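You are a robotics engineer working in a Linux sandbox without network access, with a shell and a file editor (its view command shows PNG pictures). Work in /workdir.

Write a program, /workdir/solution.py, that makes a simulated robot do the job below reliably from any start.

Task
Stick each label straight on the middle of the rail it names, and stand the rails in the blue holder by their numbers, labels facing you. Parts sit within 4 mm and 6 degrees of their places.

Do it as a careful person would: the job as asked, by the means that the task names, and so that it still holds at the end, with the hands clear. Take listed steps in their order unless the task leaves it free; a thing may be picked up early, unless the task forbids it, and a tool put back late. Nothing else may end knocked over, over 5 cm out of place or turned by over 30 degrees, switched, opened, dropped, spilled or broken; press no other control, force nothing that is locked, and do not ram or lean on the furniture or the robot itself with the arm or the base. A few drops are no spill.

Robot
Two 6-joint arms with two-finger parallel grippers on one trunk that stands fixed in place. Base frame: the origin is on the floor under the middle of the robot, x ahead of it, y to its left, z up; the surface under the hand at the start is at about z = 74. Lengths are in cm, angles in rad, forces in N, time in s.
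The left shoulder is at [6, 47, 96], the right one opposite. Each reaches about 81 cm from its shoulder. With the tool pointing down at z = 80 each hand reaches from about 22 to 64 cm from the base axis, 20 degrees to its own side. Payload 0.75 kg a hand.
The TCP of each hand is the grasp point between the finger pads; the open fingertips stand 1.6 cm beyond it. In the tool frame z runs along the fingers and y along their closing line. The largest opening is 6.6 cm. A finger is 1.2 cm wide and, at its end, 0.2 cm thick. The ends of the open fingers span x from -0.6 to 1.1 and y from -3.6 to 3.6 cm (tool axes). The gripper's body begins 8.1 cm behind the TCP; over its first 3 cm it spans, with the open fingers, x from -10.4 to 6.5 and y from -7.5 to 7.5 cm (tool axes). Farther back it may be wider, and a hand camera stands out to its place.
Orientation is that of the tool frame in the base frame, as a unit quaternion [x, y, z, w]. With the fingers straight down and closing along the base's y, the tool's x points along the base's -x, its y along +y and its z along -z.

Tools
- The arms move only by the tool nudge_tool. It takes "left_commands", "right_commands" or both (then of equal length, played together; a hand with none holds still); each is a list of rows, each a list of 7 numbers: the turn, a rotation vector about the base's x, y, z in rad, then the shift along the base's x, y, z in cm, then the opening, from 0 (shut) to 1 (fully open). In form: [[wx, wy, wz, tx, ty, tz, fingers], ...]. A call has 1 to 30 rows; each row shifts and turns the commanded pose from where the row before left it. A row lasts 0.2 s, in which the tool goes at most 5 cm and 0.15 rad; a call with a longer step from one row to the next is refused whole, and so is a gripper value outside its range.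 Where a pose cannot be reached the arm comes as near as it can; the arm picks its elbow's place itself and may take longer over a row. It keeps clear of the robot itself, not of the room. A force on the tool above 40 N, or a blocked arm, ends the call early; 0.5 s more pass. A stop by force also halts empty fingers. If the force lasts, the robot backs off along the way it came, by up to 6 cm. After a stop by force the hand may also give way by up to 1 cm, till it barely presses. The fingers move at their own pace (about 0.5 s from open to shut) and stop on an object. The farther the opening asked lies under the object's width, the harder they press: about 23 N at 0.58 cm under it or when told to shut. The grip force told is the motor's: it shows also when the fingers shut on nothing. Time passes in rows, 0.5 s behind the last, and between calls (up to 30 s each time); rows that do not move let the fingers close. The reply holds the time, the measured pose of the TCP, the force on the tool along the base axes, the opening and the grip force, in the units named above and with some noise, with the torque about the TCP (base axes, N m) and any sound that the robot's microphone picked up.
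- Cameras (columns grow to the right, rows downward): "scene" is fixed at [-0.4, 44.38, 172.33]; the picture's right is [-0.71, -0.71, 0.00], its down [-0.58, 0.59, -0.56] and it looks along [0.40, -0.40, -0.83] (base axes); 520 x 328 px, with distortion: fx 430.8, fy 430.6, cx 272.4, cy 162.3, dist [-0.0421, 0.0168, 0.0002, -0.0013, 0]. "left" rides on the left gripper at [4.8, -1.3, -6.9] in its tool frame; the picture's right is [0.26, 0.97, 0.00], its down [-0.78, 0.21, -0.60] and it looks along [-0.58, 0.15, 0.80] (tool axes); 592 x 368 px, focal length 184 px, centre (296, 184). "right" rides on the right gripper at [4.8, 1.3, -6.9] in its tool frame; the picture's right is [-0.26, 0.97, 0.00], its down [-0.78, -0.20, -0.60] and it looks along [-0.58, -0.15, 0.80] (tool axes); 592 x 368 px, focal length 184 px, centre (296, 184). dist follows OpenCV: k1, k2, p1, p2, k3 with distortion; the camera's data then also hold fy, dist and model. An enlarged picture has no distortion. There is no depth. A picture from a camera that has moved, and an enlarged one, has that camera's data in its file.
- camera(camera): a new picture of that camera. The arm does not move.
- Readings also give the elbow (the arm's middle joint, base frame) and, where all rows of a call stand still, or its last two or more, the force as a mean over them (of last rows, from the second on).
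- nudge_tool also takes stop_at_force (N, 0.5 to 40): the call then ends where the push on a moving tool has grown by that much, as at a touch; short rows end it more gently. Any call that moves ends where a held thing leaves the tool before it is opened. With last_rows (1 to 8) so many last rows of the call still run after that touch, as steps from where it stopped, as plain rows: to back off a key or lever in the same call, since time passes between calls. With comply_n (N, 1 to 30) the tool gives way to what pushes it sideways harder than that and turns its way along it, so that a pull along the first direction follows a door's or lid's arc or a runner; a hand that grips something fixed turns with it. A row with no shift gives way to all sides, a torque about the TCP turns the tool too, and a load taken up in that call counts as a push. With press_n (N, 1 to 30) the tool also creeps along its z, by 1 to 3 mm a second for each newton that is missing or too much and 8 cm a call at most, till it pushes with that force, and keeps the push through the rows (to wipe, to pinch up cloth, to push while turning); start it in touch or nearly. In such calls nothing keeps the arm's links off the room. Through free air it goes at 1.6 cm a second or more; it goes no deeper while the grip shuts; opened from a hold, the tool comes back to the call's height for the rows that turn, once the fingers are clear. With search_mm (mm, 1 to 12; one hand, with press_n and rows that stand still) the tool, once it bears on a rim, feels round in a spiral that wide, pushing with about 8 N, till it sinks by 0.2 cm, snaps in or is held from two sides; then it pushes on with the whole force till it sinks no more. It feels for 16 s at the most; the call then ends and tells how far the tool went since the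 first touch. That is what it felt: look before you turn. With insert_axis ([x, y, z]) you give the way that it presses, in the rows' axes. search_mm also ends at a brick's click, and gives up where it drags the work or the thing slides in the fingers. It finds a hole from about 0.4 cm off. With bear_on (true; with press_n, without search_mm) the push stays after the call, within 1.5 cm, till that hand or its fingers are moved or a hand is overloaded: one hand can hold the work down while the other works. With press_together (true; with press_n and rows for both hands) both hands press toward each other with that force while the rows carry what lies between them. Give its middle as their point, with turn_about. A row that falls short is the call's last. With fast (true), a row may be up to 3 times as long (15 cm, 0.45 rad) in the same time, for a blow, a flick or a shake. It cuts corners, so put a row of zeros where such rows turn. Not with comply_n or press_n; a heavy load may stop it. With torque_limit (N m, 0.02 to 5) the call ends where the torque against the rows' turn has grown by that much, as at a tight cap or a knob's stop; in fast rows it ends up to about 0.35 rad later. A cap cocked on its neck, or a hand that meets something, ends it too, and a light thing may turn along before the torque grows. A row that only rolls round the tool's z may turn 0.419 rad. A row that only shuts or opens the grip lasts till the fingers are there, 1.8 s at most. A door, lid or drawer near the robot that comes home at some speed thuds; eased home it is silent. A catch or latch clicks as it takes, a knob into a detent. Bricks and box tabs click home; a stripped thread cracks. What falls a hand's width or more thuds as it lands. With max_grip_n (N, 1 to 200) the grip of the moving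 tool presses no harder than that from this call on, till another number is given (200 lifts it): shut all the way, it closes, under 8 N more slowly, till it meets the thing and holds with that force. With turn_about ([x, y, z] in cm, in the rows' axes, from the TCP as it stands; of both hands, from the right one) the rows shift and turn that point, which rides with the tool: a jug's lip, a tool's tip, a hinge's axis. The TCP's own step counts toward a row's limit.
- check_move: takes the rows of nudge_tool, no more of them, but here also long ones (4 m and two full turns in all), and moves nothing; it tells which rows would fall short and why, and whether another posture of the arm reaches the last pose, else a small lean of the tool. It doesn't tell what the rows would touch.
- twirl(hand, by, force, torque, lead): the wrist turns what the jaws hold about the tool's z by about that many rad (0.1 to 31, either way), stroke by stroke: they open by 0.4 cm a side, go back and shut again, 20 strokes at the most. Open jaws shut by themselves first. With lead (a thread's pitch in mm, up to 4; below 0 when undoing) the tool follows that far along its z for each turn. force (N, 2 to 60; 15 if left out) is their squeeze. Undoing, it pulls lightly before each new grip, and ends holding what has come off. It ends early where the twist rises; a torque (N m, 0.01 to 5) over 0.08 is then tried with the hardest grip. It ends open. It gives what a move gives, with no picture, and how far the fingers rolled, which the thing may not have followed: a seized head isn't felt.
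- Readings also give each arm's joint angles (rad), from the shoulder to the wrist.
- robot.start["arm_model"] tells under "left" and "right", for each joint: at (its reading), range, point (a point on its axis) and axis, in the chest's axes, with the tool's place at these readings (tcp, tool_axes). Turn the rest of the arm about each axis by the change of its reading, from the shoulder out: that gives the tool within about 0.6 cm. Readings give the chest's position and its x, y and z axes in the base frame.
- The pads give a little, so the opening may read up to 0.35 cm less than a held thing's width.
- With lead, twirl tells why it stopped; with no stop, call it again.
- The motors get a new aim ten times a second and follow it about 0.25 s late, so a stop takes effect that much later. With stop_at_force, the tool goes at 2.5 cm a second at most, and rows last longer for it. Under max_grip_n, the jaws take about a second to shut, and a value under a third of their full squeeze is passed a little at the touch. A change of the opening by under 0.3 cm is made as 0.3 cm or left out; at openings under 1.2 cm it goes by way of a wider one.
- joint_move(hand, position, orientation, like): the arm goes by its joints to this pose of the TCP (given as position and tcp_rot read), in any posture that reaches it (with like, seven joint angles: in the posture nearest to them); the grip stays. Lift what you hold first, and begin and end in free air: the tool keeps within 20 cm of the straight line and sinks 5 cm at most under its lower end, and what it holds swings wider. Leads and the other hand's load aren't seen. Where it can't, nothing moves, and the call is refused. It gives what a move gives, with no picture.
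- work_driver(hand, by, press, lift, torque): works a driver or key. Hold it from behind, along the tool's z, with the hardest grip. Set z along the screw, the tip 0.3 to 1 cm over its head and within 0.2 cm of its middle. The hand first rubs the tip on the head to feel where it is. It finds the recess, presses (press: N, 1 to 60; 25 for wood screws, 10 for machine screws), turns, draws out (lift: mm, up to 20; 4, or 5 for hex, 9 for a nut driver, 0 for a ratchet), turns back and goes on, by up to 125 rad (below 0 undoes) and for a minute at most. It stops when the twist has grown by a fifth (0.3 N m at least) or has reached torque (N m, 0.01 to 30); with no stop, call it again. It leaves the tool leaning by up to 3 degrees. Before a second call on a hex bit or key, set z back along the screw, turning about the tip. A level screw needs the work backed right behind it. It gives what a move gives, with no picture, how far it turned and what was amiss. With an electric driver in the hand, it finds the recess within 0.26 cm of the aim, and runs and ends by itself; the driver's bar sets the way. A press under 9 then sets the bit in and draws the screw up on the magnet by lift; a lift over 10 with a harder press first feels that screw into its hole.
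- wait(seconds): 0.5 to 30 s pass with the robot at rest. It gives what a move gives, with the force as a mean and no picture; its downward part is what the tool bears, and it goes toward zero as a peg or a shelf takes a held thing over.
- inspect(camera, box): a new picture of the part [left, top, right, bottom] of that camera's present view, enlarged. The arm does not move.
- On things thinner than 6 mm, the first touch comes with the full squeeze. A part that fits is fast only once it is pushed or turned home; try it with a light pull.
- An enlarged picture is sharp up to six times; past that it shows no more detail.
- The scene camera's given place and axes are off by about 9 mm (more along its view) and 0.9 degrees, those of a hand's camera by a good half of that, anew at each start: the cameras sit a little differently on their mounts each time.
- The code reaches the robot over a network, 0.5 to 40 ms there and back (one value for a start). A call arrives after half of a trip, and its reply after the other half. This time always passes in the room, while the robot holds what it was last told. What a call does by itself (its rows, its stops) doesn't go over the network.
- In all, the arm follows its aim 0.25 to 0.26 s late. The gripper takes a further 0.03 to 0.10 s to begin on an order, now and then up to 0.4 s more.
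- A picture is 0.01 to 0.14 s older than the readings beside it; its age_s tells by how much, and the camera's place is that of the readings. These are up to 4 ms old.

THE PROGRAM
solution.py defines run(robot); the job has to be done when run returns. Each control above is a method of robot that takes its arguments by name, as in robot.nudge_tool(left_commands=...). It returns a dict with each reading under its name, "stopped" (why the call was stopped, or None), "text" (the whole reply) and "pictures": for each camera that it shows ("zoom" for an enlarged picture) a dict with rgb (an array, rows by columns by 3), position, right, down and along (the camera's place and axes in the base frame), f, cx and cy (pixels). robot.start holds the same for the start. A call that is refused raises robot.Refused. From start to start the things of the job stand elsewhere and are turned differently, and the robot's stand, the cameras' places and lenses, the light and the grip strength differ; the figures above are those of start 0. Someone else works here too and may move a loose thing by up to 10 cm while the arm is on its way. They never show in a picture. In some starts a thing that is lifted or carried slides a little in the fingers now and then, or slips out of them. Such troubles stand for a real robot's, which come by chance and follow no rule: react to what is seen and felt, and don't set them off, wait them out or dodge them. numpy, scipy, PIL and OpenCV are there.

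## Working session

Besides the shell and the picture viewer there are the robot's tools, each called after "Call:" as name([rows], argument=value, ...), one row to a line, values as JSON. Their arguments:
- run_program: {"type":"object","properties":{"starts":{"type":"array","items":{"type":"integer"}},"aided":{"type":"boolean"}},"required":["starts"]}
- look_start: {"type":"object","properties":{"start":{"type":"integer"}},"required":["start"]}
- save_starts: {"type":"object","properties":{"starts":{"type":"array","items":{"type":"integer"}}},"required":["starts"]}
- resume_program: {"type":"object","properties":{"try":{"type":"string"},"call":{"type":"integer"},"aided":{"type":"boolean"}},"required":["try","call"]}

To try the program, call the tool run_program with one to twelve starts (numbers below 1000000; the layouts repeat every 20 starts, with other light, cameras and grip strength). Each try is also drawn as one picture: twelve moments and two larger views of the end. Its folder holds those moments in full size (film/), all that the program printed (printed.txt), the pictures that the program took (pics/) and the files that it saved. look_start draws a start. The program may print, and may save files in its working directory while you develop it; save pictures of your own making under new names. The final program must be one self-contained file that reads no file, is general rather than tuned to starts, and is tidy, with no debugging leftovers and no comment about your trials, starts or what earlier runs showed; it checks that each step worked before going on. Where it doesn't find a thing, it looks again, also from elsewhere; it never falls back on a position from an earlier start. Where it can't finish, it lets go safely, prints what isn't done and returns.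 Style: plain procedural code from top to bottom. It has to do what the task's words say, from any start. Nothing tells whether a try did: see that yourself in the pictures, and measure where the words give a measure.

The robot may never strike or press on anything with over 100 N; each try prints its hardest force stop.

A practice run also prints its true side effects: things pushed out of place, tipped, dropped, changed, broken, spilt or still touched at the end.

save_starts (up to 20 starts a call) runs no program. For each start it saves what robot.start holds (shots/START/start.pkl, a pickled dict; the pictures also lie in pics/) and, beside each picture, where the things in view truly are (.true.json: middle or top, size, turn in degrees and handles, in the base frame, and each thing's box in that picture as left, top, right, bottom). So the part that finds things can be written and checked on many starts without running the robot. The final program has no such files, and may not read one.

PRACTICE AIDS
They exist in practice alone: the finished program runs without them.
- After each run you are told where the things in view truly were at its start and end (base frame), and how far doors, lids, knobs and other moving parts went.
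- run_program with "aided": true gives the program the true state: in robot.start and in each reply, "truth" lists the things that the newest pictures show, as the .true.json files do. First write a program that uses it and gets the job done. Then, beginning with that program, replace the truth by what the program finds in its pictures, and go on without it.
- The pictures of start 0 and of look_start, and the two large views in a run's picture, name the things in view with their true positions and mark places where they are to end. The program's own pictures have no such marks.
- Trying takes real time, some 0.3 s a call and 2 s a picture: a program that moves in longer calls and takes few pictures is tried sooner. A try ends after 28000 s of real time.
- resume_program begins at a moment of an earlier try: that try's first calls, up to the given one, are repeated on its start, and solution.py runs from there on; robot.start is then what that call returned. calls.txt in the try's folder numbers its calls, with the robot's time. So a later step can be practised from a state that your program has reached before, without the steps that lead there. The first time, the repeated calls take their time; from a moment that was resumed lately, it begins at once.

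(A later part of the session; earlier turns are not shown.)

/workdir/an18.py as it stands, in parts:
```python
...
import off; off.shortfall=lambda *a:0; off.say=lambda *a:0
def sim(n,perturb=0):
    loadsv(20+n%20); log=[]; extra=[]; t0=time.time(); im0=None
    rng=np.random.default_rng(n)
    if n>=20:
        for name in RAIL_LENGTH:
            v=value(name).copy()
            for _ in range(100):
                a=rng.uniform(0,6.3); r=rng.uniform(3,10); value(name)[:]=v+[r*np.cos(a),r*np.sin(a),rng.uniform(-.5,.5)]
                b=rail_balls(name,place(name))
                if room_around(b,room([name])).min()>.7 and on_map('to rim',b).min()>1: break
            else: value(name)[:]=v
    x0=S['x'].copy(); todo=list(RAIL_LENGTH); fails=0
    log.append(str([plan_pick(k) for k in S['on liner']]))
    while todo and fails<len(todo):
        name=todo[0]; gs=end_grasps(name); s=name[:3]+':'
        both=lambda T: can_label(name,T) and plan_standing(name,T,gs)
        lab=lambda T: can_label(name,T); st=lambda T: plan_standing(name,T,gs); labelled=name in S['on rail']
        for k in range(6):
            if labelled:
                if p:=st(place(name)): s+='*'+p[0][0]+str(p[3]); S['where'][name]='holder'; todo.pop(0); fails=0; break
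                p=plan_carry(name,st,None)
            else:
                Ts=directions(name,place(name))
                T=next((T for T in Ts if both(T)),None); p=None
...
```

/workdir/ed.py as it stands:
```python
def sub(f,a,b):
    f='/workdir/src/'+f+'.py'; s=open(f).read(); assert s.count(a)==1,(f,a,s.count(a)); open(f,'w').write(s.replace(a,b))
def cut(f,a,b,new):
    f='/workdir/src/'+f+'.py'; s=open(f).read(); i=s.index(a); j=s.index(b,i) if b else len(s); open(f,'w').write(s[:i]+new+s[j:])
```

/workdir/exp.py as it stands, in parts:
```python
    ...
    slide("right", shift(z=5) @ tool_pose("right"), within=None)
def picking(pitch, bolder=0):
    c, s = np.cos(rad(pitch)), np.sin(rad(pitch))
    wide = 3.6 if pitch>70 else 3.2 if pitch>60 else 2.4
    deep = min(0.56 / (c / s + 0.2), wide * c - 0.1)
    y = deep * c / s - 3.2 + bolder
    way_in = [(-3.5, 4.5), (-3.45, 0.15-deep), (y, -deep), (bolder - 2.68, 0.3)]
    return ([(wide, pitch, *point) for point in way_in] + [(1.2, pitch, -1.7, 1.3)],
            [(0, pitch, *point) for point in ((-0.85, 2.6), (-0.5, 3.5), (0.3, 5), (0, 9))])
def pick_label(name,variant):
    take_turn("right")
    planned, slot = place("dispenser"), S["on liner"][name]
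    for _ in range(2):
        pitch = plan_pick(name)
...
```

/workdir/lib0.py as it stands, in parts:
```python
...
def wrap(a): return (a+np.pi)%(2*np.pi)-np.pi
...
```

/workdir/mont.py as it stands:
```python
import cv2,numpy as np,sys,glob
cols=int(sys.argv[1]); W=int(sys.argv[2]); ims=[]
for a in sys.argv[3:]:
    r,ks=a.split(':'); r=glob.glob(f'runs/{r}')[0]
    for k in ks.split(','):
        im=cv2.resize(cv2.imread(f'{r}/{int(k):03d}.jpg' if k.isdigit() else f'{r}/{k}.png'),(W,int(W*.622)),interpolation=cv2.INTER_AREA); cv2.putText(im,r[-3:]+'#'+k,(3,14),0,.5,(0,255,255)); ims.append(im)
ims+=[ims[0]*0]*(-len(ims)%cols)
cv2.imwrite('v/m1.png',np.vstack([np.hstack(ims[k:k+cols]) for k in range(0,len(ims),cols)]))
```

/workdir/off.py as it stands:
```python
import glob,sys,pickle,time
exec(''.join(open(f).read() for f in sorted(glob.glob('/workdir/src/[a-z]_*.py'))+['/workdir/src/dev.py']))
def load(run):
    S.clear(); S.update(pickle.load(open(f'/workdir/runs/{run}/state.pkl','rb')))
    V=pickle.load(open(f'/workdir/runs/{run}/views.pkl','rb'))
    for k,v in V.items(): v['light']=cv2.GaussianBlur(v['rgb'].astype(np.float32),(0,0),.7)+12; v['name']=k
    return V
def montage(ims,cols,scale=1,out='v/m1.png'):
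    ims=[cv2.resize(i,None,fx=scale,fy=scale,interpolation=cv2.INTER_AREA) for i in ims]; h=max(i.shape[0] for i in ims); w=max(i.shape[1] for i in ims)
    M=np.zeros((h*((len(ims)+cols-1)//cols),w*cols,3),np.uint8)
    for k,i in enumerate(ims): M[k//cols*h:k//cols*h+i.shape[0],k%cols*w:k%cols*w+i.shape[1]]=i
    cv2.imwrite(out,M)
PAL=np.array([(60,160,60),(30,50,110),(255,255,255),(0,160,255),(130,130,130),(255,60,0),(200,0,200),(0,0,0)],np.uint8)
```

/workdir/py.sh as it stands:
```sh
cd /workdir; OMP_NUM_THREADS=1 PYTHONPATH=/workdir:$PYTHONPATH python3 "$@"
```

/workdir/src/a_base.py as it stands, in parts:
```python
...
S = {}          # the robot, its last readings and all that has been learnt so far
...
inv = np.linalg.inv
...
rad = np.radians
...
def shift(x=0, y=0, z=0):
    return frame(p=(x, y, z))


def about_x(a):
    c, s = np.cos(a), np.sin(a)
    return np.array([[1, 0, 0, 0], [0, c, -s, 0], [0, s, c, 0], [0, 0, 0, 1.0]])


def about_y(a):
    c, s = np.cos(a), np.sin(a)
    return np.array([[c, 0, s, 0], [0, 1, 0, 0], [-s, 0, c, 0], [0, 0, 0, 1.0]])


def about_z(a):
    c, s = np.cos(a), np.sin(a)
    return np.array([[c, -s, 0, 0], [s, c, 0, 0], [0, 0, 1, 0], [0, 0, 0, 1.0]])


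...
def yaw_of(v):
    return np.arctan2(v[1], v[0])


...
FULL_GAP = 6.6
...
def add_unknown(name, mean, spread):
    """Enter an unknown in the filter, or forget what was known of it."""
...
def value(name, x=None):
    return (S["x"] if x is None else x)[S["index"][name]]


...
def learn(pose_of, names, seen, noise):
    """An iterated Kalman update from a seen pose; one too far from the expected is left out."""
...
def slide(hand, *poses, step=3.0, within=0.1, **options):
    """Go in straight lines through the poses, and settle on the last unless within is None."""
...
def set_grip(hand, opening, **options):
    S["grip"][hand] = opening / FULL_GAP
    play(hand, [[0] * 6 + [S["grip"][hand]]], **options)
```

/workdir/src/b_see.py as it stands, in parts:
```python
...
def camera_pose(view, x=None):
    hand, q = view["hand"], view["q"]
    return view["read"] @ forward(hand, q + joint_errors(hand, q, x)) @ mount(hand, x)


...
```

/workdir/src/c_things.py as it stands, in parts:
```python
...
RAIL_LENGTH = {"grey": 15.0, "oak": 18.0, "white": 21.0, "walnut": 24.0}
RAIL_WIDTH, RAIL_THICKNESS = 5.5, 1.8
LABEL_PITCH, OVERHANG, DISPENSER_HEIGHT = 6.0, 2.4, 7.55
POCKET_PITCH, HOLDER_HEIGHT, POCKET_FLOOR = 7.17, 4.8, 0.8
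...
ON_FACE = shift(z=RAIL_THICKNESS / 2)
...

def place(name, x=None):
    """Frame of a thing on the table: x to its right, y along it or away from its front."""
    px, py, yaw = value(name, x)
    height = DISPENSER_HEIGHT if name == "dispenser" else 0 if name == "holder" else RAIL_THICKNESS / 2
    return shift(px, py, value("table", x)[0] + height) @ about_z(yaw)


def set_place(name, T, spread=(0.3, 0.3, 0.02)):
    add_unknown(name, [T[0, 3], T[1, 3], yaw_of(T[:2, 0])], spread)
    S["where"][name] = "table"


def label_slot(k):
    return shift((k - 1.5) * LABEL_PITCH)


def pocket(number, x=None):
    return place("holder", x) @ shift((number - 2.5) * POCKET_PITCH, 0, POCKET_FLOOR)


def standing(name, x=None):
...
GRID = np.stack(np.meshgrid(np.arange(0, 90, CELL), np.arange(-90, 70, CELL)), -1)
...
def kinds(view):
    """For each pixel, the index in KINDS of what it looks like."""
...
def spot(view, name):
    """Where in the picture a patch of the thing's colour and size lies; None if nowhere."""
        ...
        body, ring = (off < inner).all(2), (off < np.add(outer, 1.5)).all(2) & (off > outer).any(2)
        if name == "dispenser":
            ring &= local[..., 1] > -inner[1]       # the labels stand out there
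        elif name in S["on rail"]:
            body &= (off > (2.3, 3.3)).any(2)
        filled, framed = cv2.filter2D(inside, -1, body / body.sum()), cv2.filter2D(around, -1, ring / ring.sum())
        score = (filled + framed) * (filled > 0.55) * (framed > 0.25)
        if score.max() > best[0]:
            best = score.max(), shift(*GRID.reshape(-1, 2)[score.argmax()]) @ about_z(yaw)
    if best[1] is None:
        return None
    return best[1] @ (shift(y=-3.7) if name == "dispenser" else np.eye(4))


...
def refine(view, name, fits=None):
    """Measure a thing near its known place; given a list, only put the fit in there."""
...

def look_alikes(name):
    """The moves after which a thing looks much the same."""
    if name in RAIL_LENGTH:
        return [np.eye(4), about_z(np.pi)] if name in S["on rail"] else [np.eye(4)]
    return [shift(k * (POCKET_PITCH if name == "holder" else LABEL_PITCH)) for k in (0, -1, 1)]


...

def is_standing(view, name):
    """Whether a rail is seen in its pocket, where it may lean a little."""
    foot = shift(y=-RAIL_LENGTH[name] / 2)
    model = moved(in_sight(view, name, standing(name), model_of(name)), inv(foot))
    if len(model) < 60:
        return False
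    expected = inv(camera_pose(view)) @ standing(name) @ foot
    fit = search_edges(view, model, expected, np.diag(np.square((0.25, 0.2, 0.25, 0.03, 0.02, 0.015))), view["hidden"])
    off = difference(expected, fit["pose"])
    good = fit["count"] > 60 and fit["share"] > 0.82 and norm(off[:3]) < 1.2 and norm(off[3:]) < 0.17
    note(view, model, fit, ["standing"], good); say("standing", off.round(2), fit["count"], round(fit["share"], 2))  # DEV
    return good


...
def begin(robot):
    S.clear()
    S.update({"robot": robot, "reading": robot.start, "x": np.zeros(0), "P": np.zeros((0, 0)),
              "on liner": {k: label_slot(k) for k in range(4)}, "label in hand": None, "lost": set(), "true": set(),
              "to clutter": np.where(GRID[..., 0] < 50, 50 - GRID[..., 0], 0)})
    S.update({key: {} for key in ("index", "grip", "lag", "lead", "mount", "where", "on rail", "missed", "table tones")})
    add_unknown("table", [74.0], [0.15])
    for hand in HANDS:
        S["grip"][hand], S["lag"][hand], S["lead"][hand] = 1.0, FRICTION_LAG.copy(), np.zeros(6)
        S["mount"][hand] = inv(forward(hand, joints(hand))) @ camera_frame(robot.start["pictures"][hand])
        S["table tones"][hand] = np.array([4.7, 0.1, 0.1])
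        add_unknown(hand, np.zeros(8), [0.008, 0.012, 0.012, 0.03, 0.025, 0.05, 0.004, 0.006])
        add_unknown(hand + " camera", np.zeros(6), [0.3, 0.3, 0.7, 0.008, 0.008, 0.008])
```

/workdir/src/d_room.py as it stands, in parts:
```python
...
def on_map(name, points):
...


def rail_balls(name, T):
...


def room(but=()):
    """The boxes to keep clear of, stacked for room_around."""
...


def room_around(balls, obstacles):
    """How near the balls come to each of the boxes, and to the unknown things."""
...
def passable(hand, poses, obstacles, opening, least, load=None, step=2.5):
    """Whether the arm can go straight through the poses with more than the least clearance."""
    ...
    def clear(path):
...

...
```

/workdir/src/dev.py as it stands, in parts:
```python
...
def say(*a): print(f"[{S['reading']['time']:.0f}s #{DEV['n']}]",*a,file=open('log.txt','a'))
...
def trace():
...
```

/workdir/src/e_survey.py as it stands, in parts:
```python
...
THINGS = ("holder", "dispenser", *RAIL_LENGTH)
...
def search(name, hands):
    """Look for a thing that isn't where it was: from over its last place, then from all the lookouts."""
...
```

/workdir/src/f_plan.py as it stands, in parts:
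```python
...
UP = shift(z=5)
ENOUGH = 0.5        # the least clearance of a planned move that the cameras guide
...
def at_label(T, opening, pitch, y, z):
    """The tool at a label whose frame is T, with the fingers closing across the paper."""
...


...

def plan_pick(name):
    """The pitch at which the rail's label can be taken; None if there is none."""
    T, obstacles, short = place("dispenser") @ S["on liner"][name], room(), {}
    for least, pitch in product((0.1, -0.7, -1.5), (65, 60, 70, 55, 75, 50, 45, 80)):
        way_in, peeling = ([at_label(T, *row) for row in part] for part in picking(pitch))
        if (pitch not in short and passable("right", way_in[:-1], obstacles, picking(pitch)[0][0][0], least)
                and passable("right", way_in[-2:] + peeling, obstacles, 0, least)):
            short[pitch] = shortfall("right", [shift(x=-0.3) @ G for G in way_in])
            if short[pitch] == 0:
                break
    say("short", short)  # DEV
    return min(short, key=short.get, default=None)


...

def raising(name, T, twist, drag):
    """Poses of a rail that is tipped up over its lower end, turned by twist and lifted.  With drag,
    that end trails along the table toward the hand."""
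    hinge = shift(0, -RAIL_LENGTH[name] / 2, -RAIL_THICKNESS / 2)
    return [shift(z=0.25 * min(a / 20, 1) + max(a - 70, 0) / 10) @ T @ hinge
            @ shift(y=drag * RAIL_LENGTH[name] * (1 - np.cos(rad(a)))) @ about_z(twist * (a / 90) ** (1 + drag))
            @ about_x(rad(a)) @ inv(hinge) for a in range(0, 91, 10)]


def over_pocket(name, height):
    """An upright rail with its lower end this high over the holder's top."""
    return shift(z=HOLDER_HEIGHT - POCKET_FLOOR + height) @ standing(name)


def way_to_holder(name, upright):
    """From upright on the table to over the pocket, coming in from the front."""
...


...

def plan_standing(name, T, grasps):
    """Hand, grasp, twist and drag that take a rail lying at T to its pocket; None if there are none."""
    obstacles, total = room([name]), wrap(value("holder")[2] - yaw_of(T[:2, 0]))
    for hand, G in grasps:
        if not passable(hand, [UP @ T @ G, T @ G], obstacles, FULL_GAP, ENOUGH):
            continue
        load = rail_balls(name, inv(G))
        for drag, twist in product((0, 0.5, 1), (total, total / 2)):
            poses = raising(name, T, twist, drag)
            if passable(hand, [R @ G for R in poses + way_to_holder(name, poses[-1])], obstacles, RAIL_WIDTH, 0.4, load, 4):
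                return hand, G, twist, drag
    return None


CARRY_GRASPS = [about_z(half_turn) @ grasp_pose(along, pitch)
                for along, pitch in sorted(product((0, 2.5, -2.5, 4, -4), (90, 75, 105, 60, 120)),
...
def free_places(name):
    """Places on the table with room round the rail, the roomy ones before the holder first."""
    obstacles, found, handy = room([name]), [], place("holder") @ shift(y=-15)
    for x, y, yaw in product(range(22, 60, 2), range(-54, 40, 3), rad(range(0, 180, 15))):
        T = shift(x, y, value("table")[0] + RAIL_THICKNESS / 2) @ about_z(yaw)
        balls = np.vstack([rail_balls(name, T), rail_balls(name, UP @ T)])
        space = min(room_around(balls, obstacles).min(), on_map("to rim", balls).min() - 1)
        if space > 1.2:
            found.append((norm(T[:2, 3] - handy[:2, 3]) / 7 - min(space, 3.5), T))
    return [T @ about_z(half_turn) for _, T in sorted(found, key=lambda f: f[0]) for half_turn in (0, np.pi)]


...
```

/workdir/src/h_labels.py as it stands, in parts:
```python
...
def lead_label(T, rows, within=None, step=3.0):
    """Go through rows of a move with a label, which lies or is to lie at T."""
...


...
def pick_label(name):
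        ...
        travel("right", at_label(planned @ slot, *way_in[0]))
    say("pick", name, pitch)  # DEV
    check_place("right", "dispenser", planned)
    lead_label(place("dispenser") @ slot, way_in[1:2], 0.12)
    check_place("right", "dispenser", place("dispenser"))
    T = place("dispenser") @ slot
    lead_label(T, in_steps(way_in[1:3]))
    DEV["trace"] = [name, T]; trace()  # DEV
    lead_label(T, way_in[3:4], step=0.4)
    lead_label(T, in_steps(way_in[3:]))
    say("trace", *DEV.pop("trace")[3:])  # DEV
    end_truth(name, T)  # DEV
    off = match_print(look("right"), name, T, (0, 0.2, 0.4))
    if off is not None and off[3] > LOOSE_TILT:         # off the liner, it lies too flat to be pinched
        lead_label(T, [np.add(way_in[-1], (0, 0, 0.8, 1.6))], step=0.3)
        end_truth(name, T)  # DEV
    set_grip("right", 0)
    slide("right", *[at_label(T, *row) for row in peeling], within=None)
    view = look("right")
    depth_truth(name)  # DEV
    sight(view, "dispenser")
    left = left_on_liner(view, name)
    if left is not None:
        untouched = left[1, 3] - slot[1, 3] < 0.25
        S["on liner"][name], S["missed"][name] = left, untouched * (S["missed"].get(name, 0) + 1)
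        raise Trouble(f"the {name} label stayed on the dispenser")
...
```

```bash
cd /workdir && cat > e1.py <<'E'
from ed import *
cut('f_plan','def picking(','def plan_pick','''def picking(pitch, bolder=0):
    """The way down behind a label's free end, under it and up till the end lies on the pad, and the way off
    the liner.  The finger meets the end while it rises: pushed lengthwise, the label would slide."""
    c, s = np.cos(rad(pitch)), np.sin(rad(pitch))
    deep = min(0.5 / (c / s + 0.2), 6.4 * c - 0.51)
    wide, y = max(0.4 * np.ceil((deep + 0.5) / c / 0.4), 3.2), deep * c / s - 3.2 + bolder
    way_in = [(-3.5, 4.5), (-3.5, -deep), (y, -deep), (bolder - 2.66, 0.2), (bolder - 2.25, 0.7), (-1.7, 1.1)]
    return ([(wide, pitch, *point) for point in way_in] + [(1.2, pitch, -1.75, 1.05)],
            [(0, pitch, *point) for point in ((-0.85, 2.6), (-0.5, 3.5), (0.3, 5), (0, 9))])


''')
cut('h_labels','    lead_label(T, way_in[3:4], step=0.4)','    slide("right", *[at_label(T, *row) for row in peeling]','''    lead_label(T, way_in[3:], step=0.35)
    set_grip("right", 0)
    trace(); say("trace", *DEV.pop("trace")[3:])  # DEV
''')
E
cat ed.py; bash py.sh e1.py; sed -n 36,62p src/h_labels.py
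for d in runs/05[7-9]* runs/06*; do grep -B2 -A2 "not in the fingers\|can't see how\|stopped on its way" $d/log.txt 2>/dev/null | grep -v reading | cut -c1-150 | sed "s/^/${d:5:3}${d:14} /"; done | grep -v " --" | tail -90
```

```text
def sub(f,a,b):
    f='/workdir/src/'+f+'.py'; s=open(f).read(); assert s.count(a)==1,(f,a,s.count(a)); open(f,'w').write(s.replace(a,b))
def cut(f,a,b,new):
    f='/workdir/src/'+f+'.py'; s=open(f).read(); i=s.index(a); j=s.index(b,i) if b else len(s); open(f,'w').write(s[:i]+new+s[j:])
    return None


def pick_label(name):
    """Get a fingertip under the label's free end, pinch it and peel it off the dispenser."""
    take_turn("right")
    planned, slot = place("dispenser"), S["on liner"][name]
    for _ in range(2):                                  # the robot's check of a move holds only from near by
        pitch = plan_pick(name)
        if pitch is None or slot[1, 3] > OVERHANG - 0.6:
            raise DeadEnd(f"can't get at the {name} label")
        way_in, peeling = picking(pitch, 0.1 * min(S["missed"].get(name, 0), 3))
        set_grip("right", way_in[0][0])
        travel("right", at_label(planned @ slot, *way_in[0]))
    say("pick", name, pitch)  # DEV
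    check_place("right", "dispenser", planned)
    lead_label(place("dispenser") @ slot, way_in[1:2], 0.12)
    check_place("right", "dispenser", place("dispenser"))
    T = place("dispenser") @ slot
    lead_label(T, in_steps(way_in[1:3]))
    DEV["trace"] = [name, T]; trace()  # DEV
    lead_label(T, way_in[3:], step=0.35)
    set_grip("right", 0)
    trace(); say("trace", *DEV.pop("trace")[3:])  # DEV
    slide("right", *[at_label(T, *row) for row in peeling], within=None)
    view = look("right")
    depth_truth(name)  # DEV
057120 [923s #162] check walnut [-0.02 -0.06 -0.  ] True
057120 [930s #162] shut [25.09 -7.95 75.87] [-2.7, -3.5, 2.4] gap 5.46 22.7  
057120 [932s #162] SETBACK the walnut rail is not in the fingers
057120 [932s #162]   truth None
069120 [740s #147] check white [ 0.02 -0.06  0.  ] True
069120 [747s #147] shut [ 26.2  -15.85  76.11] [-2.0, -2.4, 4.2] gap 5.46 23.4  
069120 [749s #147] SETBACK the white rail is not in the fingers
069120 [749s #147]   truth [[30.1, -7.4, 74.9], 15.0, 0]
069120 [843s #169] shut [42.16 13.67 75.81] [-1.0, 0.7, 3.5] gap 5.46 22.8  
069120 [844s #170] held rail not measured
069120 [846s #170] SETBACK the left arm was stopped on its way
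069120 [846s #170]   truth [[40.2, 14.5, 74.9], -93.0, 0]
069126 [454s #89] check oak [-0.05 -0.04  0.  ] True
069126 [461s #89] shut [ 28.37 -21.65  76.23] [-3.9, -1.9, 2.0] gap 5.44 24.9  
069126 [467s #89] SETBACK the oak rail is not in the fingers
069126 [467s #89]   truth [[34.7, -9.3, 77.9], 79.0, 19]
069126 [552s #97] shut [36.33  5.59 76.53] [-0.7, -0.2, 3.1] gap 5.44 24.9  
069126 [553s #98] held rail not measured
069126 [554s #98] SETBACK the right arm was stopped on its way
069126 [554s #98]   truth [[35.7, 4.8, 74.9], -89.0, 0]
069126 [792s #140] end [-0.1   1.93  0.32] [-4.0, 11.5, -0.9]
069126 [797s #141] held rail not measured
069126 [797s #141] SETBACK can't see how the walnut rail lies in the hand
069126 [797s #141]   truth [[38.5, -7.3, 92.3], -91.0, 71]
069126 [850s #156] end [-0.13 -2.66  0.03] [-2.2, 10.1, 1.3]
069126 [852s #157] held rail not measured
069126 [852s #157] SETBACK can't see how the walnut rail lies in the hand
069126 [852s #157]   truth [[38.2, -7.2, 87.6], -90.0, 63]
069126 [947s #166] shut [29.68 16.88 76.22] [1.9, 5.7, -0.9] gap 5.44 24.9  
069126 [948s #167] slip [ 0.    0.06 -0.21 -0.    0.   -0.01]
069126 [969s #167] SETBACK the right arm was stopped on its way
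069126 [969s #167]   truth [[40.3, -48.4, 85.5], -111.0, 87]
069129 [253s #49] check grey [-0.   -0.08  0.  ] True
069129 [259s #49] shut [ 29.88 -16.42  76.  ] [-1.6, -1.5, 4.2] gap 5.42 31.8  
069129 [262s #49] SETBACK the grey rail is not in the fingers
069129 [262s #49]   truth [[29.4, -17.4, 74.9], 170.0, 0]
069129 [523s #100] shut [ 31.75 -33.26  76.16] [-1.9, 0.1, 3.5] gap 5.43 31.9  
069129 [528s #101] held rail not measured
069129 [528s #101] SETBACK can't see how the oak rail lies in the hand
069129 [528s #101]   truth [[31.1, -34.9, 83.1], -127.0, 92]
069129 [533s #101] SETBACK the oak rail is not in the fingers
069129 [533s #101]   truth [[32.3, -31.5, 83.0], -150.0, 94]
069129 [876s #160] check white [-0.05 -0.02 -0.  ] True
069129 [883s #160] shut [ 26.34 -34.76  76.14] [-2.2, -0.9, 2.3] gap 5.43 32.0  
069129 [889s #160] SETBACK the white rail is not in the fingers
069129 [889s #160]   truth [[33.9, -20.7, 77.9], 76.0, 16]
069131 [286s #56] check grey [-0.12 -0.04 -0.  ] True
069131 [293s #56] shut [ 28.   -29.41  76.28] [-2.7, -1.8, 6.3] gap 5.42 33.0  
069131 [297s #56] SETBACK the grey rail is not in the fingers
069131 [297s #56]   truth [[31.6, -22.4, 74.9], -148.0, 0]
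```

```bash
cd /workdir && bash py.sh mont.py 3 520 069*120:170 069*126:98 069*129:101 069*126:90,91 069*129:161
```

```text
(no output)
```

View /workdir/v/m1.png

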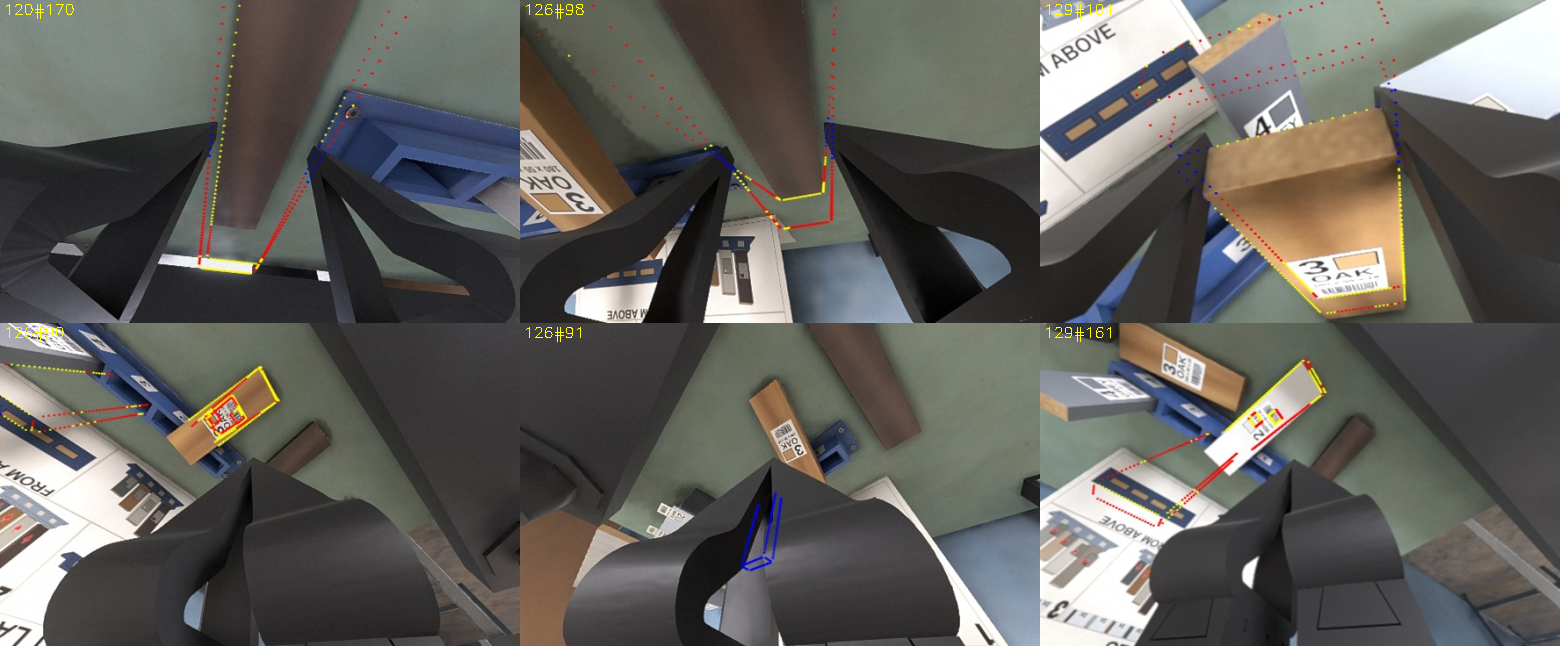

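```bash
cd /workdir && sed -n 30,60p an18.py; nproc; cat > e1.py <<'E'
from ed import *
cut('f_plan','def raising(','def over_pocket','''def tipped(name, T, twist, drag, angle, fallen=False):
    """A rail that is tipped up from T over its lower end, while it turns by twist and is lifted; or where it
    would come to lie if it fell from there.  With drag, that end trails along the table toward the hand."""
    hinge = shift(0, -RAIL_LENGTH[name] / 2, -RAIL_THICKNESS / 2)
    foot = (T @ hinge @ shift(y=drag * RAIL_LENGTH[name] * (1 - np.cos(rad(angle))))
            @ about_z(twist * (angle / 90) ** (1 + drag)))
    if fallen:
        return foot @ inv(hinge)
    return shift(z=0.25 * min(angle / 20, 1) + max(angle - 50, 0) / 10) @ foot @ about_x(rad(angle)) @ inv(hinge)


def raising(name, T, twist, drag):
    return [tipped(name, T, twist, drag, angle) for angle in range(0, 91, 10)]


def space_round(name, T, obstacles):
    """The room that a rail lying at T has beside and above it, and to the table's rim."""
    balls = np.vstack([rail_balls(name, T), rail_balls(name, UP @ T)])
    return min(room_around(balls, obstacles).min(), on_map("to rim", balls).min() - 1)


''')
cut('f_plan','def plan_standing(','CARRY_GRASPS','''def plan_standing(name, T, grasps, space):
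    """Hand, grasp, twist and drag that take a rail lying at T to its pocket; None if there are none.
    As it leaves the table it leans over a place with so much space round it."""
    obstacles, total = room([name]), wrap(value("holder")[2] - yaw_of(T[:2, 0]))
    for hand, G in grasps:
        if not passable(hand, [UP @ T @ G, T @ G], obstacles, FULL_GAP, ENOUGH):
            continue
        load = rail_balls(name, inv(G))
        for drag, twist in product((0, 0.5, 1), (total, total / 2, 0)):
            if space_round(name, tipped(name, T, twist, drag, 70, fallen=True), obstacles) < space:
                continue
            poses = raising(name, T, twist, drag)
            if passable(hand, [R @ G for R in poses + way_to_holder(name, poses[-1])], obstacles, RAIL_WIDTH, 0.4, load, 4):
                return hand, G, twist, drag
    return None


''')
cut('f_plan','        balls = np.vstack([rail_balls(name, T), rail_balls(name, UP @ T)])\n        space =','        if space > 1.2','        space = space_round(name, T, obstacles)\n')
E
bash py.sh e1.py
```

```text
                p=p or plan_carry(name,lab)
            if not p: s+='NONE'; todo.append(todo.pop(0)); fails+=1; break
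            s+=p[0][0].upper()+('d' if len(p[2])>1 else ''); set_place(name,p[3]); extra.append((name,p[3]))
        log.append(s)
    S['x'][:len(x0)]=x0; S['where']={k:'table' for k in S['where']}
    im=plan_img(extra); cv2.putText(im,str(n),(5,20),0,.7,(0,255,255),2)
    return f"{n} {' '.join(log)} {'FAILED' if todo else ''} {time.time()-t0:.0f}s",im
if __name__=='__main__':
    cv2.setNumThreads(0)
    with Pool() as p: R=p.map(sim,range(int(sys.argv[1]),int(sys.argv[2])),1)
    for s,_ in R: print(s)
    montage([r[1] for r in R],4,.75)
2
```

```bash
cd /workdir && sed -i 's/plan_standing(name,T,gs)/plan_standing(name,T,gs,SP)/g; s/^def sim(/SP=float(sys.argv[3]) if len(sys.argv)>3 else 0\ndef sim(/; s/log.append(str(\[plan_pick.*$/pass/' an18.py && time bash py.sh an18.py 0 20 -99 > v/a.txt; time timeout 450 bash py.sh an18.py 0 20 0.3 > v/b.txt; paste v/a.txt v/b.txt | column -t -s$'\t'
```

```text
real	2m17.029s
user	4m30.530s
sys	0m0.089s

real	2m47.432s
user	5m32.462s
sys	0m0.085s
bash: column: command not found
```

```bash
cd /workdir && paste v/a.txt v/b.txt
```

```text
0 gre:R#*r0 oak:L#*r0.5 whi:L#*r0 wal:L#*r0.5  7s	0 gre:R#*r1 oak:L#*r1 whi:L#L*l0 wal:L#R*l1  25s
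1 gre:R#*r0 oak:R#*r0 whi:LR#*r0 wal:R#*r0.5  10s	1 gre:R#*r1 oak:R#*r1 whi:LR#R*r0.5 wal:R#R*r0  25s
2 gre:R#*r0 oak:R#*r0 whi:LR#*r0 wal:R#*r0  23s	2 gre:R#*r0.5 oak:R#*r0.5 whi:LR#*r1 wal:R#*r1  16s
3 gre:R#*r0.5 oak:R#*r1 whi:L#*r0 wal:R#*r0  6s	3 gre:R#*r0 oak:L#*r1 whi:L#R*r0 wal:R#*r0.5  13s
4 gre:Rd#*r0 oak:L#*r0 whi:L#*r0 wal:Ld#*r0.5  6s	4 gre:Rd#*r1 oak:L#*r0.5 whi:L#R*r1 wal:Ld#R*l1  20s
5 gre:R#*r0 oak:Ld#*r0 whi:L#*r0 wal:Ld#*r0.5  6s	5 gre:R#*r0.5 oak:Ld#*r1 whi:L#R*r1 wal:Ld#R*l1  23s
6 gre:R#*r0 oak:L#*r0 whi:L#*r0 wal:R#*r0.5  7s	6 gre:R#*r0.5 oak:L#*r1 whi:L#*r1 wal:R#R*l1  15s
7 gre:R#*r0 oak:LR#*r0 whi:L#*r0 wal:R#*r0  37s	7 gre:R#*r0 oak:L#*r0 whi:L#*r0 wal:R#*r0.5  26s
8 gre:#*r0 oak:L#*r0 whi:L#*r0.5 wal:L#*r0.5  4s	8 gre:#*r0 oak:L#*r1 whi:L#*r1 wal:L#*l1  7s
9 gre:R#*r0 oak:R#R*r0 whi:LR#R*r0 wal:R#*r0.5  32s	9 gre:R#*r1 oak:R#R*r0.5 whi:LR#R*r0.5 wal:R#*r0  28s
10 gre:R#*r0 oak:Ld#*r0 whi:L#*r0.5 wal:L#*r0.5  6s	10 gre:R#*r0.5 oak:Ld#*r1 whi:L#L*l0 wal:L#R*l1  26s
11 gre:R#R*r0 oak:R#R*r1 whi:NONE wal:R#*r0.5 whi:L#*r1  22s	11 gre:R#R*r0 oak:R#R*r0 whi:NONE wal:R#*r0 whi:L#*r1  20s
12 gre:R#*r0 oak:L#*r0 whi:L#*r0.5 wal:L#*r0.5  6s	12 gre:R#*r0 oak:L#*r1 whi:L#*r1 wal:L#*r1  5s
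13 gre:R#*r0 oak:L#*r0 whi:LR#*r0.5 wal:R#*r0.5  21s	13 gre:R#*r0.5 oak:L#*r0.5 whi:L#*r0.5 wal:R#*r0.5  15s
14 gre:R#*r0 oak:L#*r0 whi:L#*r0 wal:L#*r0  9s	14 gre:R#*r0 oak:L#*r0.5 whi:L#*r0.5 wal:L#*l1  10s
15 gre:R#*r0 oak:L#*r0 whi:L#*r0 wal:L#*r0  14s	15 gre:R#*r0 oak:L#*r0.5 whi:L#*r0.5 wal:L#*r0.5  11s
16 gre:R#*r0 oak:L#*r0 whi:L#*r0.5 wal:L#*r0.5  8s	16 gre:R#*r0 oak:L#*r0.5 whi:L#*r0.5 wal:L#*l1  9s
17 gre:R#*r0 oak:R#*r0 whi:L#*r0.5 wal:R#*r0  12s	17 gre:R#*r0 oak:R#*r0.5 whi:L#*r1 wal:R#*r1  11s
18 gre:#*r0 oak:R#*r0 whi:LR#*r0.5 wal:R#*r0  24s	18 gre:R#*r0.5 oak:R#*r1 whi:LR#*r1 wal:R#*r1  19s
19 gre:R#*r0 oak:R#*r0 whi:LR#*r0 wal:R#*r0  13s	19 gre:R#*r0 oak:R#*r0.5 whi:L#*r0 wal:R#*r0.5  10s
```

```bash
cd /workdir && cat > an35.py <<'E'
import glob,sys,re
for d in sorted(glob.glob(f'runs/{sys.argv[1]}*')):
    N={}
    for l in open(d+'/notes.txt'):
        p=l.split()
        if len(p)>2: N.setdefault(int(p[0]),[]).append(p[1:])
    out=''
    for l in open(d+'/log.txt'):
        k=int(re.search(r'#(\d+)',l)[1])
        if '] end' in l:
            h=[p for p in N.get(k,[]) if p[0]=='holder']; out+=' '+(('' if h[-1][1]=='ok' else 'x')+h[-1][2] if h else '-')
        if '] standing' in l and out and out[-1]!='|': out+=' '+l.split('standing')[1].strip()[-8:]+' |'
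    print(d[14:],out)
E
python3 an35.py 069
```

```text
120  x105 x103 x110 x118 x115 x84 x91  102 1.0 | 90 243 235 228 202 180 163  118 1.0 | x36 261 271 270 258 252 231 129 0.98 |
121  85 168 167 167 147 137 119 100 0.98 |
124  316 182 170 163 148 138 125  102 1.0 | 86 237 227 222 188 172 164  118 1.0 | x32 223 230 234 217 211 188  132 1.0 | x15 150 154 149 137 138 134  148 1.0 |
126  73 189 171 164 144 134 121  102 1.0 | 114 x226 74 184 177 x56 x1 x6 x13 305 294 296 290 305 289 272 61 225 142 0.96 |
127  x11 206 196 189 159 153 119 101 0.99 | 242 239 225 225 198 175 157 115 0.97 | 67 207 224 214 204 188 183 129 0.98 | 89 117 116 119 131 115 109 147 0.99 |
128  75 166 174 164 162 138 132  102 1.0 | 78 256 220 218 199 181 166 117 0.99 | x25 245 248 246 227 208 197 131 0.99 | x12 141 145 144 147 128 121 147 0.99 |
129  128 150 166 167 144 136 128  102 1.0 | x63 x12 x74 x81 x63 x64 x65 139 0.94 |
131  90 143 165 157 145 128 115  102 1.0 | 175 217 233 223 191 173 158 114 0.97 | x12 169 176 166 154 133 127 140 0.95 |
```

```bash
cd /workdir && cat > e1.py <<'E'
from ed import *
cut('c_things','def place(','def label_slot','''def place(name, x=None):
    """Frame of a thing on the table: x to its right, y along it or away from its front."""
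    px, py, yaw, rise, pitch, roll = value(name, x)
    height = DISPENSER_HEIGHT if name == "dispenser" else 0 if name == "holder" else RAIL_THICKNESS / 2
    return shift(px, py, value("table", x)[0] + height + rise) @ about_z(yaw) @ about_x(pitch) @ about_y(roll)


def set_place(name, T, spread=(0.3, 0.3, 0.02), leaning=False):
    """Things lie flat, but for a rail that has fallen on something."""
    lean = np.array([T[2, 3] - value("table")[0] - RAIL_THICKNESS / 2, *np.arcsin(0.999 * T[2, 1::-1]) * (1, -1)])
    add_unknown(name, [T[0, 3], T[1, 3], yaw_of(T[:2, 0]), *lean * leaning],
                [*spread, *np.multiply((0.4, 0.05, 0.05), leaning)])
    S["where"][name] = "table"


def leans(name):
    return S["where"].get(name) == "table" and value(name)[3:].any()


''')
cut('c_things','def look_alikes(','def is_standing','''def look_alikes(view, name, T):
    """The poses at which a thing looks much as it does lying at T."""
    if name not in RAIL_LENGTH:
        return [T @ shift(k * (POCKET_PITCH if name == "holder" else LABEL_PITCH)) for k in (0, -1, 1)]
    ray = camera_pose(view)[:3, 3] - T[:3, 3]
    return [shift(*ray / ray[2] * RAIL_LENGTH[name] / 2 * abs(np.sin(tilt))) @ T @ about_z(yaw) @ about_x(tilt)
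            for yaw in ((0, np.pi) if name in S["on rail"] else (0,))
            for tilt in rad((0, 5, -5, 12, -12, 19, -19, 27, -27) if name in S["fallen"] else (0,))]


def discover(view, name):
    """Look for a thing anywhere in the picture; if it isn't where it was, forget its old place."""
    guess, hand, found = spot(view, name), view["hand"], []
    if guess is None:
        return False
    known = S["where"].get(name) == "table" and name not in S["lost"]
    if known and name in RAIL_LENGTH and guess[:2, 0] @ place(name)[:2, 0] < 0:
        guess = guess @ about_z(np.pi)
    before = S["x"].copy(), S["P"].copy(), dict(S["index"]), dict(S["where"])
    for T in look_alikes(view, name, guess):
        leaning, fits = T[2, 2] < 0.999, []
        set_place(name, T, (0.7, 0.7, 0.04), leaning)
        refine(view, name, fits)
        found += [(fit["count"] * (1 - 0.08 * leaning), leaning, fit) for fit in fits]
    S["x"], S["P"], S["index"], S["where"] = before
    _, leaning, fit = max(found, key=lambda f: f[0], default=(0, False, None))
    if fit is None or fit["share"] < 0.7:
        return False
    finding = (lambda x: inv(camera_pose(view, x)) @ place(name, x), [hand, hand + " camera", name, "table"],
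               fit["pose"], fit["noise"])
    if not (known and learn(*finding)):
        set_place(name, camera_pose(view) @ fit["pose"], (5, 5, 0.3), leaning)
        return learn(*finding)
    return True


''')
sub('c_things','''shift(*GRID.reshape(-1, 2)[score.argmax()]) @ about_z(yaw)''','''shift(*GRID.reshape(-1, 2)[score.argmax()], value("table")[0] + height / 2) @ about_z(yaw)''')
sub('c_things','''"label in hand": None, "lost": set(), "true": set(),
              "to clutter": np.where(GRID[..., 0] < 50, 50 - GRID[..., 0], 0)})''','''"label in hand": None, "working": None,
              "to clutter": np.where(GRID[..., 0] < 50, 50 - GRID[..., 0], 0)})
    S.update({key: set() for key in ("lost", "fallen", "true")})''')
E
bash py.sh e1.py
cat >> off.py <<'E'
def upgrade(x,index):
    """old state -> new layout"""
    P=S['P']; S['x'],S['P'],S['index']=np.zeros(0),np.zeros((0,0)),{}
    for n,i in index.items():
        m=list(x[i]); sd=list(np.sqrt(np.diag(P)[i]))
        if len(m)==3: m+=[0]*3; sd=[.1,.1,.005,0,0,0]
        add_unknown(n,m,sd)
    S.setdefault('fallen',set())
E
cat > an36.py <<'E'
from off import *
import off; off.say=lambda *a:0
ims=[]
for run,name,ks,hold in (('069_start126','oak',range(90,96),['grey']),('069_start129','white',range(161,173),['grey','oak']),('069_start131','grey',range(57,60),[]),('069_start129','oak',range(102,112),['grey'])):
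    for k in ks:
        V=load(run); v=V[f'{k:03d}']; upgrade(v['x'],v['index']); S['where']={n:'holder' if n in hold else 'table' for n in THINGS}; S['on rail']={n:ON_FACE for n in hold+[name]}; S['lost']={name}; S['fallen']={name}
        t=time.time(); g=spot(v,name); NOTES.clear(); ok=discover(v,name)
        print(run[9:],k,g is not None,ok,(place(name)[:3,3].round(1),np.degrees(value(name)[[2,4,5]]).round(0)) if ok else '',sorted({n.split(' ',3)[3] for n in NOTES})[-3:],f'{time.time()-t:.1f}s')
        if len(ims)<12 and k in (90,91,92,161,162,163): ims+= [v['rgb'][...,::-1],PAL[kinds(v)]]
montage(ims,4,.65)
E
bash py.sh an36.py
```

```text
126 90 True True (array([34.6, -8.9, 78.2]), array([-102.,   21.,    1.])) ['232 0.99', '234 0.99', '234 1.00'] 1.8s
126 91 False False  [] 0.7s
126 92 False False  [] 0.7s
126 93 True True (array([34.7, -9. , 78.2]), array([-101.,   19.,    3.])) ['247 0.98', '255 0.99', '257 0.99'] 2.1s
126 94 True True (array([34.5, -8.9, 78.2]), array([-102.,   21.,    5.])) ['242 0.95', '250 1.00', '256 1.00'] 1.8s
126 95 True True (array([34.6, -8.9, 78.4]), array([-102.,   20.,    4.])) ['280 0.91', '289 0.93', '290 0.94'] 1.8s
129 161 True True (array([ 33.7, -20.6,  78.2]), array([-104.,   16.,    1.])) ['169 0.84', '187 0.94', '189 0.94'] 2.3s
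129 162 True True (array([ 33.6, -20.4,  78.6]), array([-103.,   20.,    2.])) ['172 0.88', '182 0.93', '183 0.93'] 2.2s
129 163 True True (array([ 33.6, -20.5,  78.1]), array([-105.,   16.,    4.])) ['226 0.83', '270 1.00', '91 0.35'] 2.4s
129 164 True True (array([ 33.7, -20.6,  78. ]), array([-105.,   16.,    4.])) ['219 0.94', '221 0.94', '90 0.35'] 2.7s
129 165 True True (array([ 33.6, -20.6,  78.4]), array([-104.,   17.,    0.])) ['218 0.84', '231 0.93', '241 0.93'] 2.1s
129 166 False False  [] 0.7s
129 167 True True (array([ 33.7, -20.9,  78.8]), array([-105.,   17.,    4.])) ['84 0.40', '89 0.43', '90 0.43'] 1.6s
129 168 False False  [] 0.7s
129 169 False False  [] 0.7s
129 170 False False  [] 0.7s
129 171 False False  [] 0.7s
129 172 True True (array([ 33.7, -20.7,  78.8]), array([-105.,   18.,    1.])) ['173 0.78', '195 0.98', '198 1.00'] 2.2s
131 57 True True (array([ 31.4, -22.4,  75.1]), array([-148.,    0.,    0.])) ['225 0.90', '225 1.00', '226 1.00'] 1.9s
131 58 True True (array([ 31.4, -22.4,  75.3]), array([-148.,    2.,    1.])) ['81 0.43', '89 0.46', '98 0.51'] 4.9s
131 59 True True (array([ 31.4, -22.4,  75.3]), array([-149.,    2.,    1.])) ['84 0.44', '87 0.44', '98 0.50'] 6.2s
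129 102 False False  [] 0.7s
129 103 False False  [] 0.7s
129 104 False False  [] 0.7s
129 105 False False  [] 0.2s
129 106 False False  [] 0.7s
129 107 False False  [] 0.2s
129 108 False False  [] 0.7s
129 109 False False  [] 0.7s
129 110 False False  [] 0.2s
129 111 False False  [] 0.7s
```

View /workdir/v/m1.png

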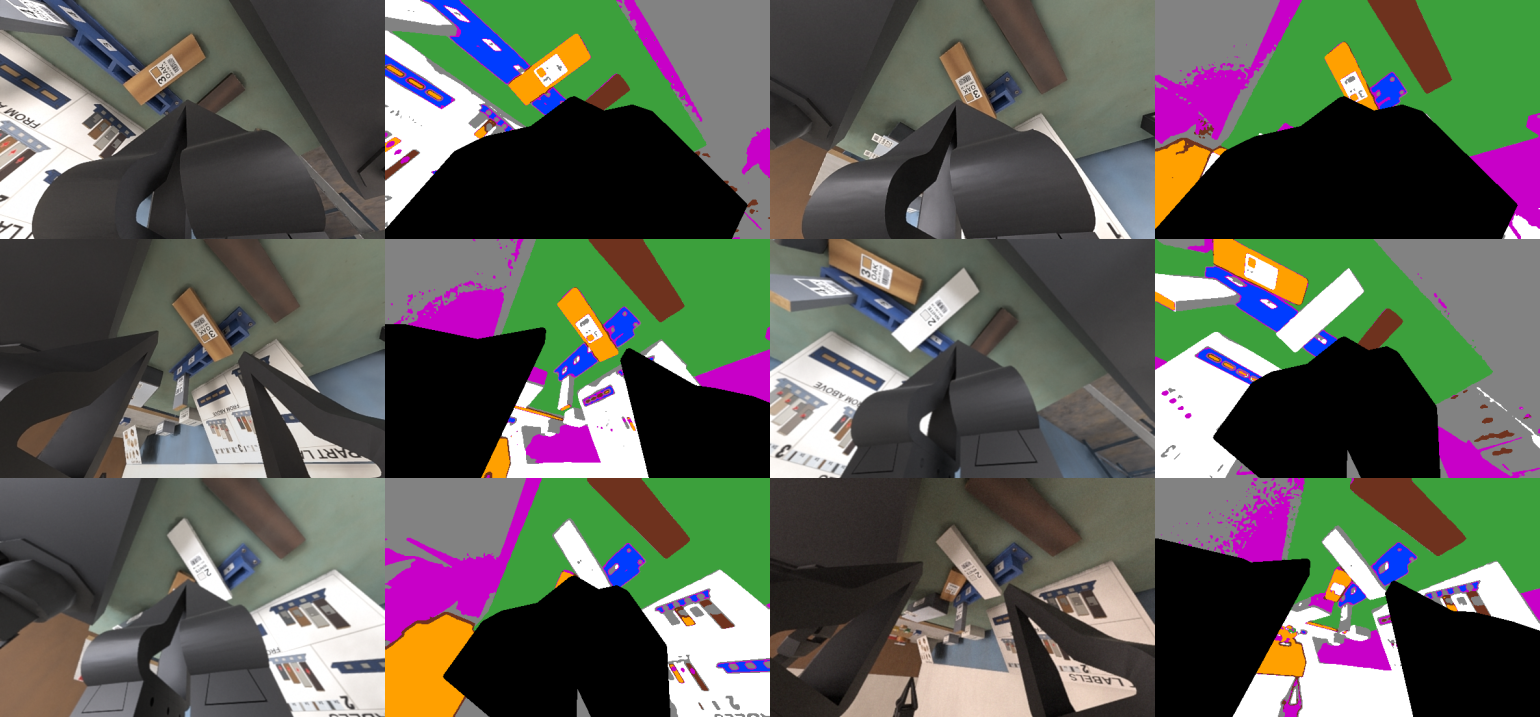

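```bash
cd /workdir && python3 - <<'E'
import glob,re
for d in sorted(glob.glob('runs/05[7-9]*')+glob.glob('runs/06*')):
    prev=None; out=[]
    try: L=open(d+'/log.txt').readlines()
    except: continue
    for l in L:
        if '] shut' in l: prev=[0]*6
        if '] slip' in l and prev:
            v=[float(x) for x in re.findall(r'-?\d+\.\d*',l.split('slip')[1])]
            if len(v)==6:
                dv=[a-b for a,b in zip(v,prev)]
                if max(abs(dv[1]),abs(dv[2]))>.45 or abs(dv[3])>.1: out.append(f"{l.split(']')[0].split()[1]} {dv[1]:.1f},{dv[2]:.1f},{dv[3]:.2f}")
                prev=v
    if out: print(d[5:],out)
E
```

```text
057_start120 ['#138 -0.5,0.1,0.00']
069_start120 ['#174 -0.5,-0.1,0.00']
069_start126 ['#139 0.5,0.0,0.00', '#142 -0.5,0.0,0.01', '#147 -0.0,0.0,-0.19', '#149 0.0,0.1,-0.19', '#175 0.0,1.6,0.06', '#176 0.1,0.2,0.13']
069_start129 ['#55 -0.7,0.0,0.00', '#129 0.2,1.4,0.12', '#214 -0.0,-0.5,-0.07']
069_start131 ['#144 -0.6,0.0,0.00']
```

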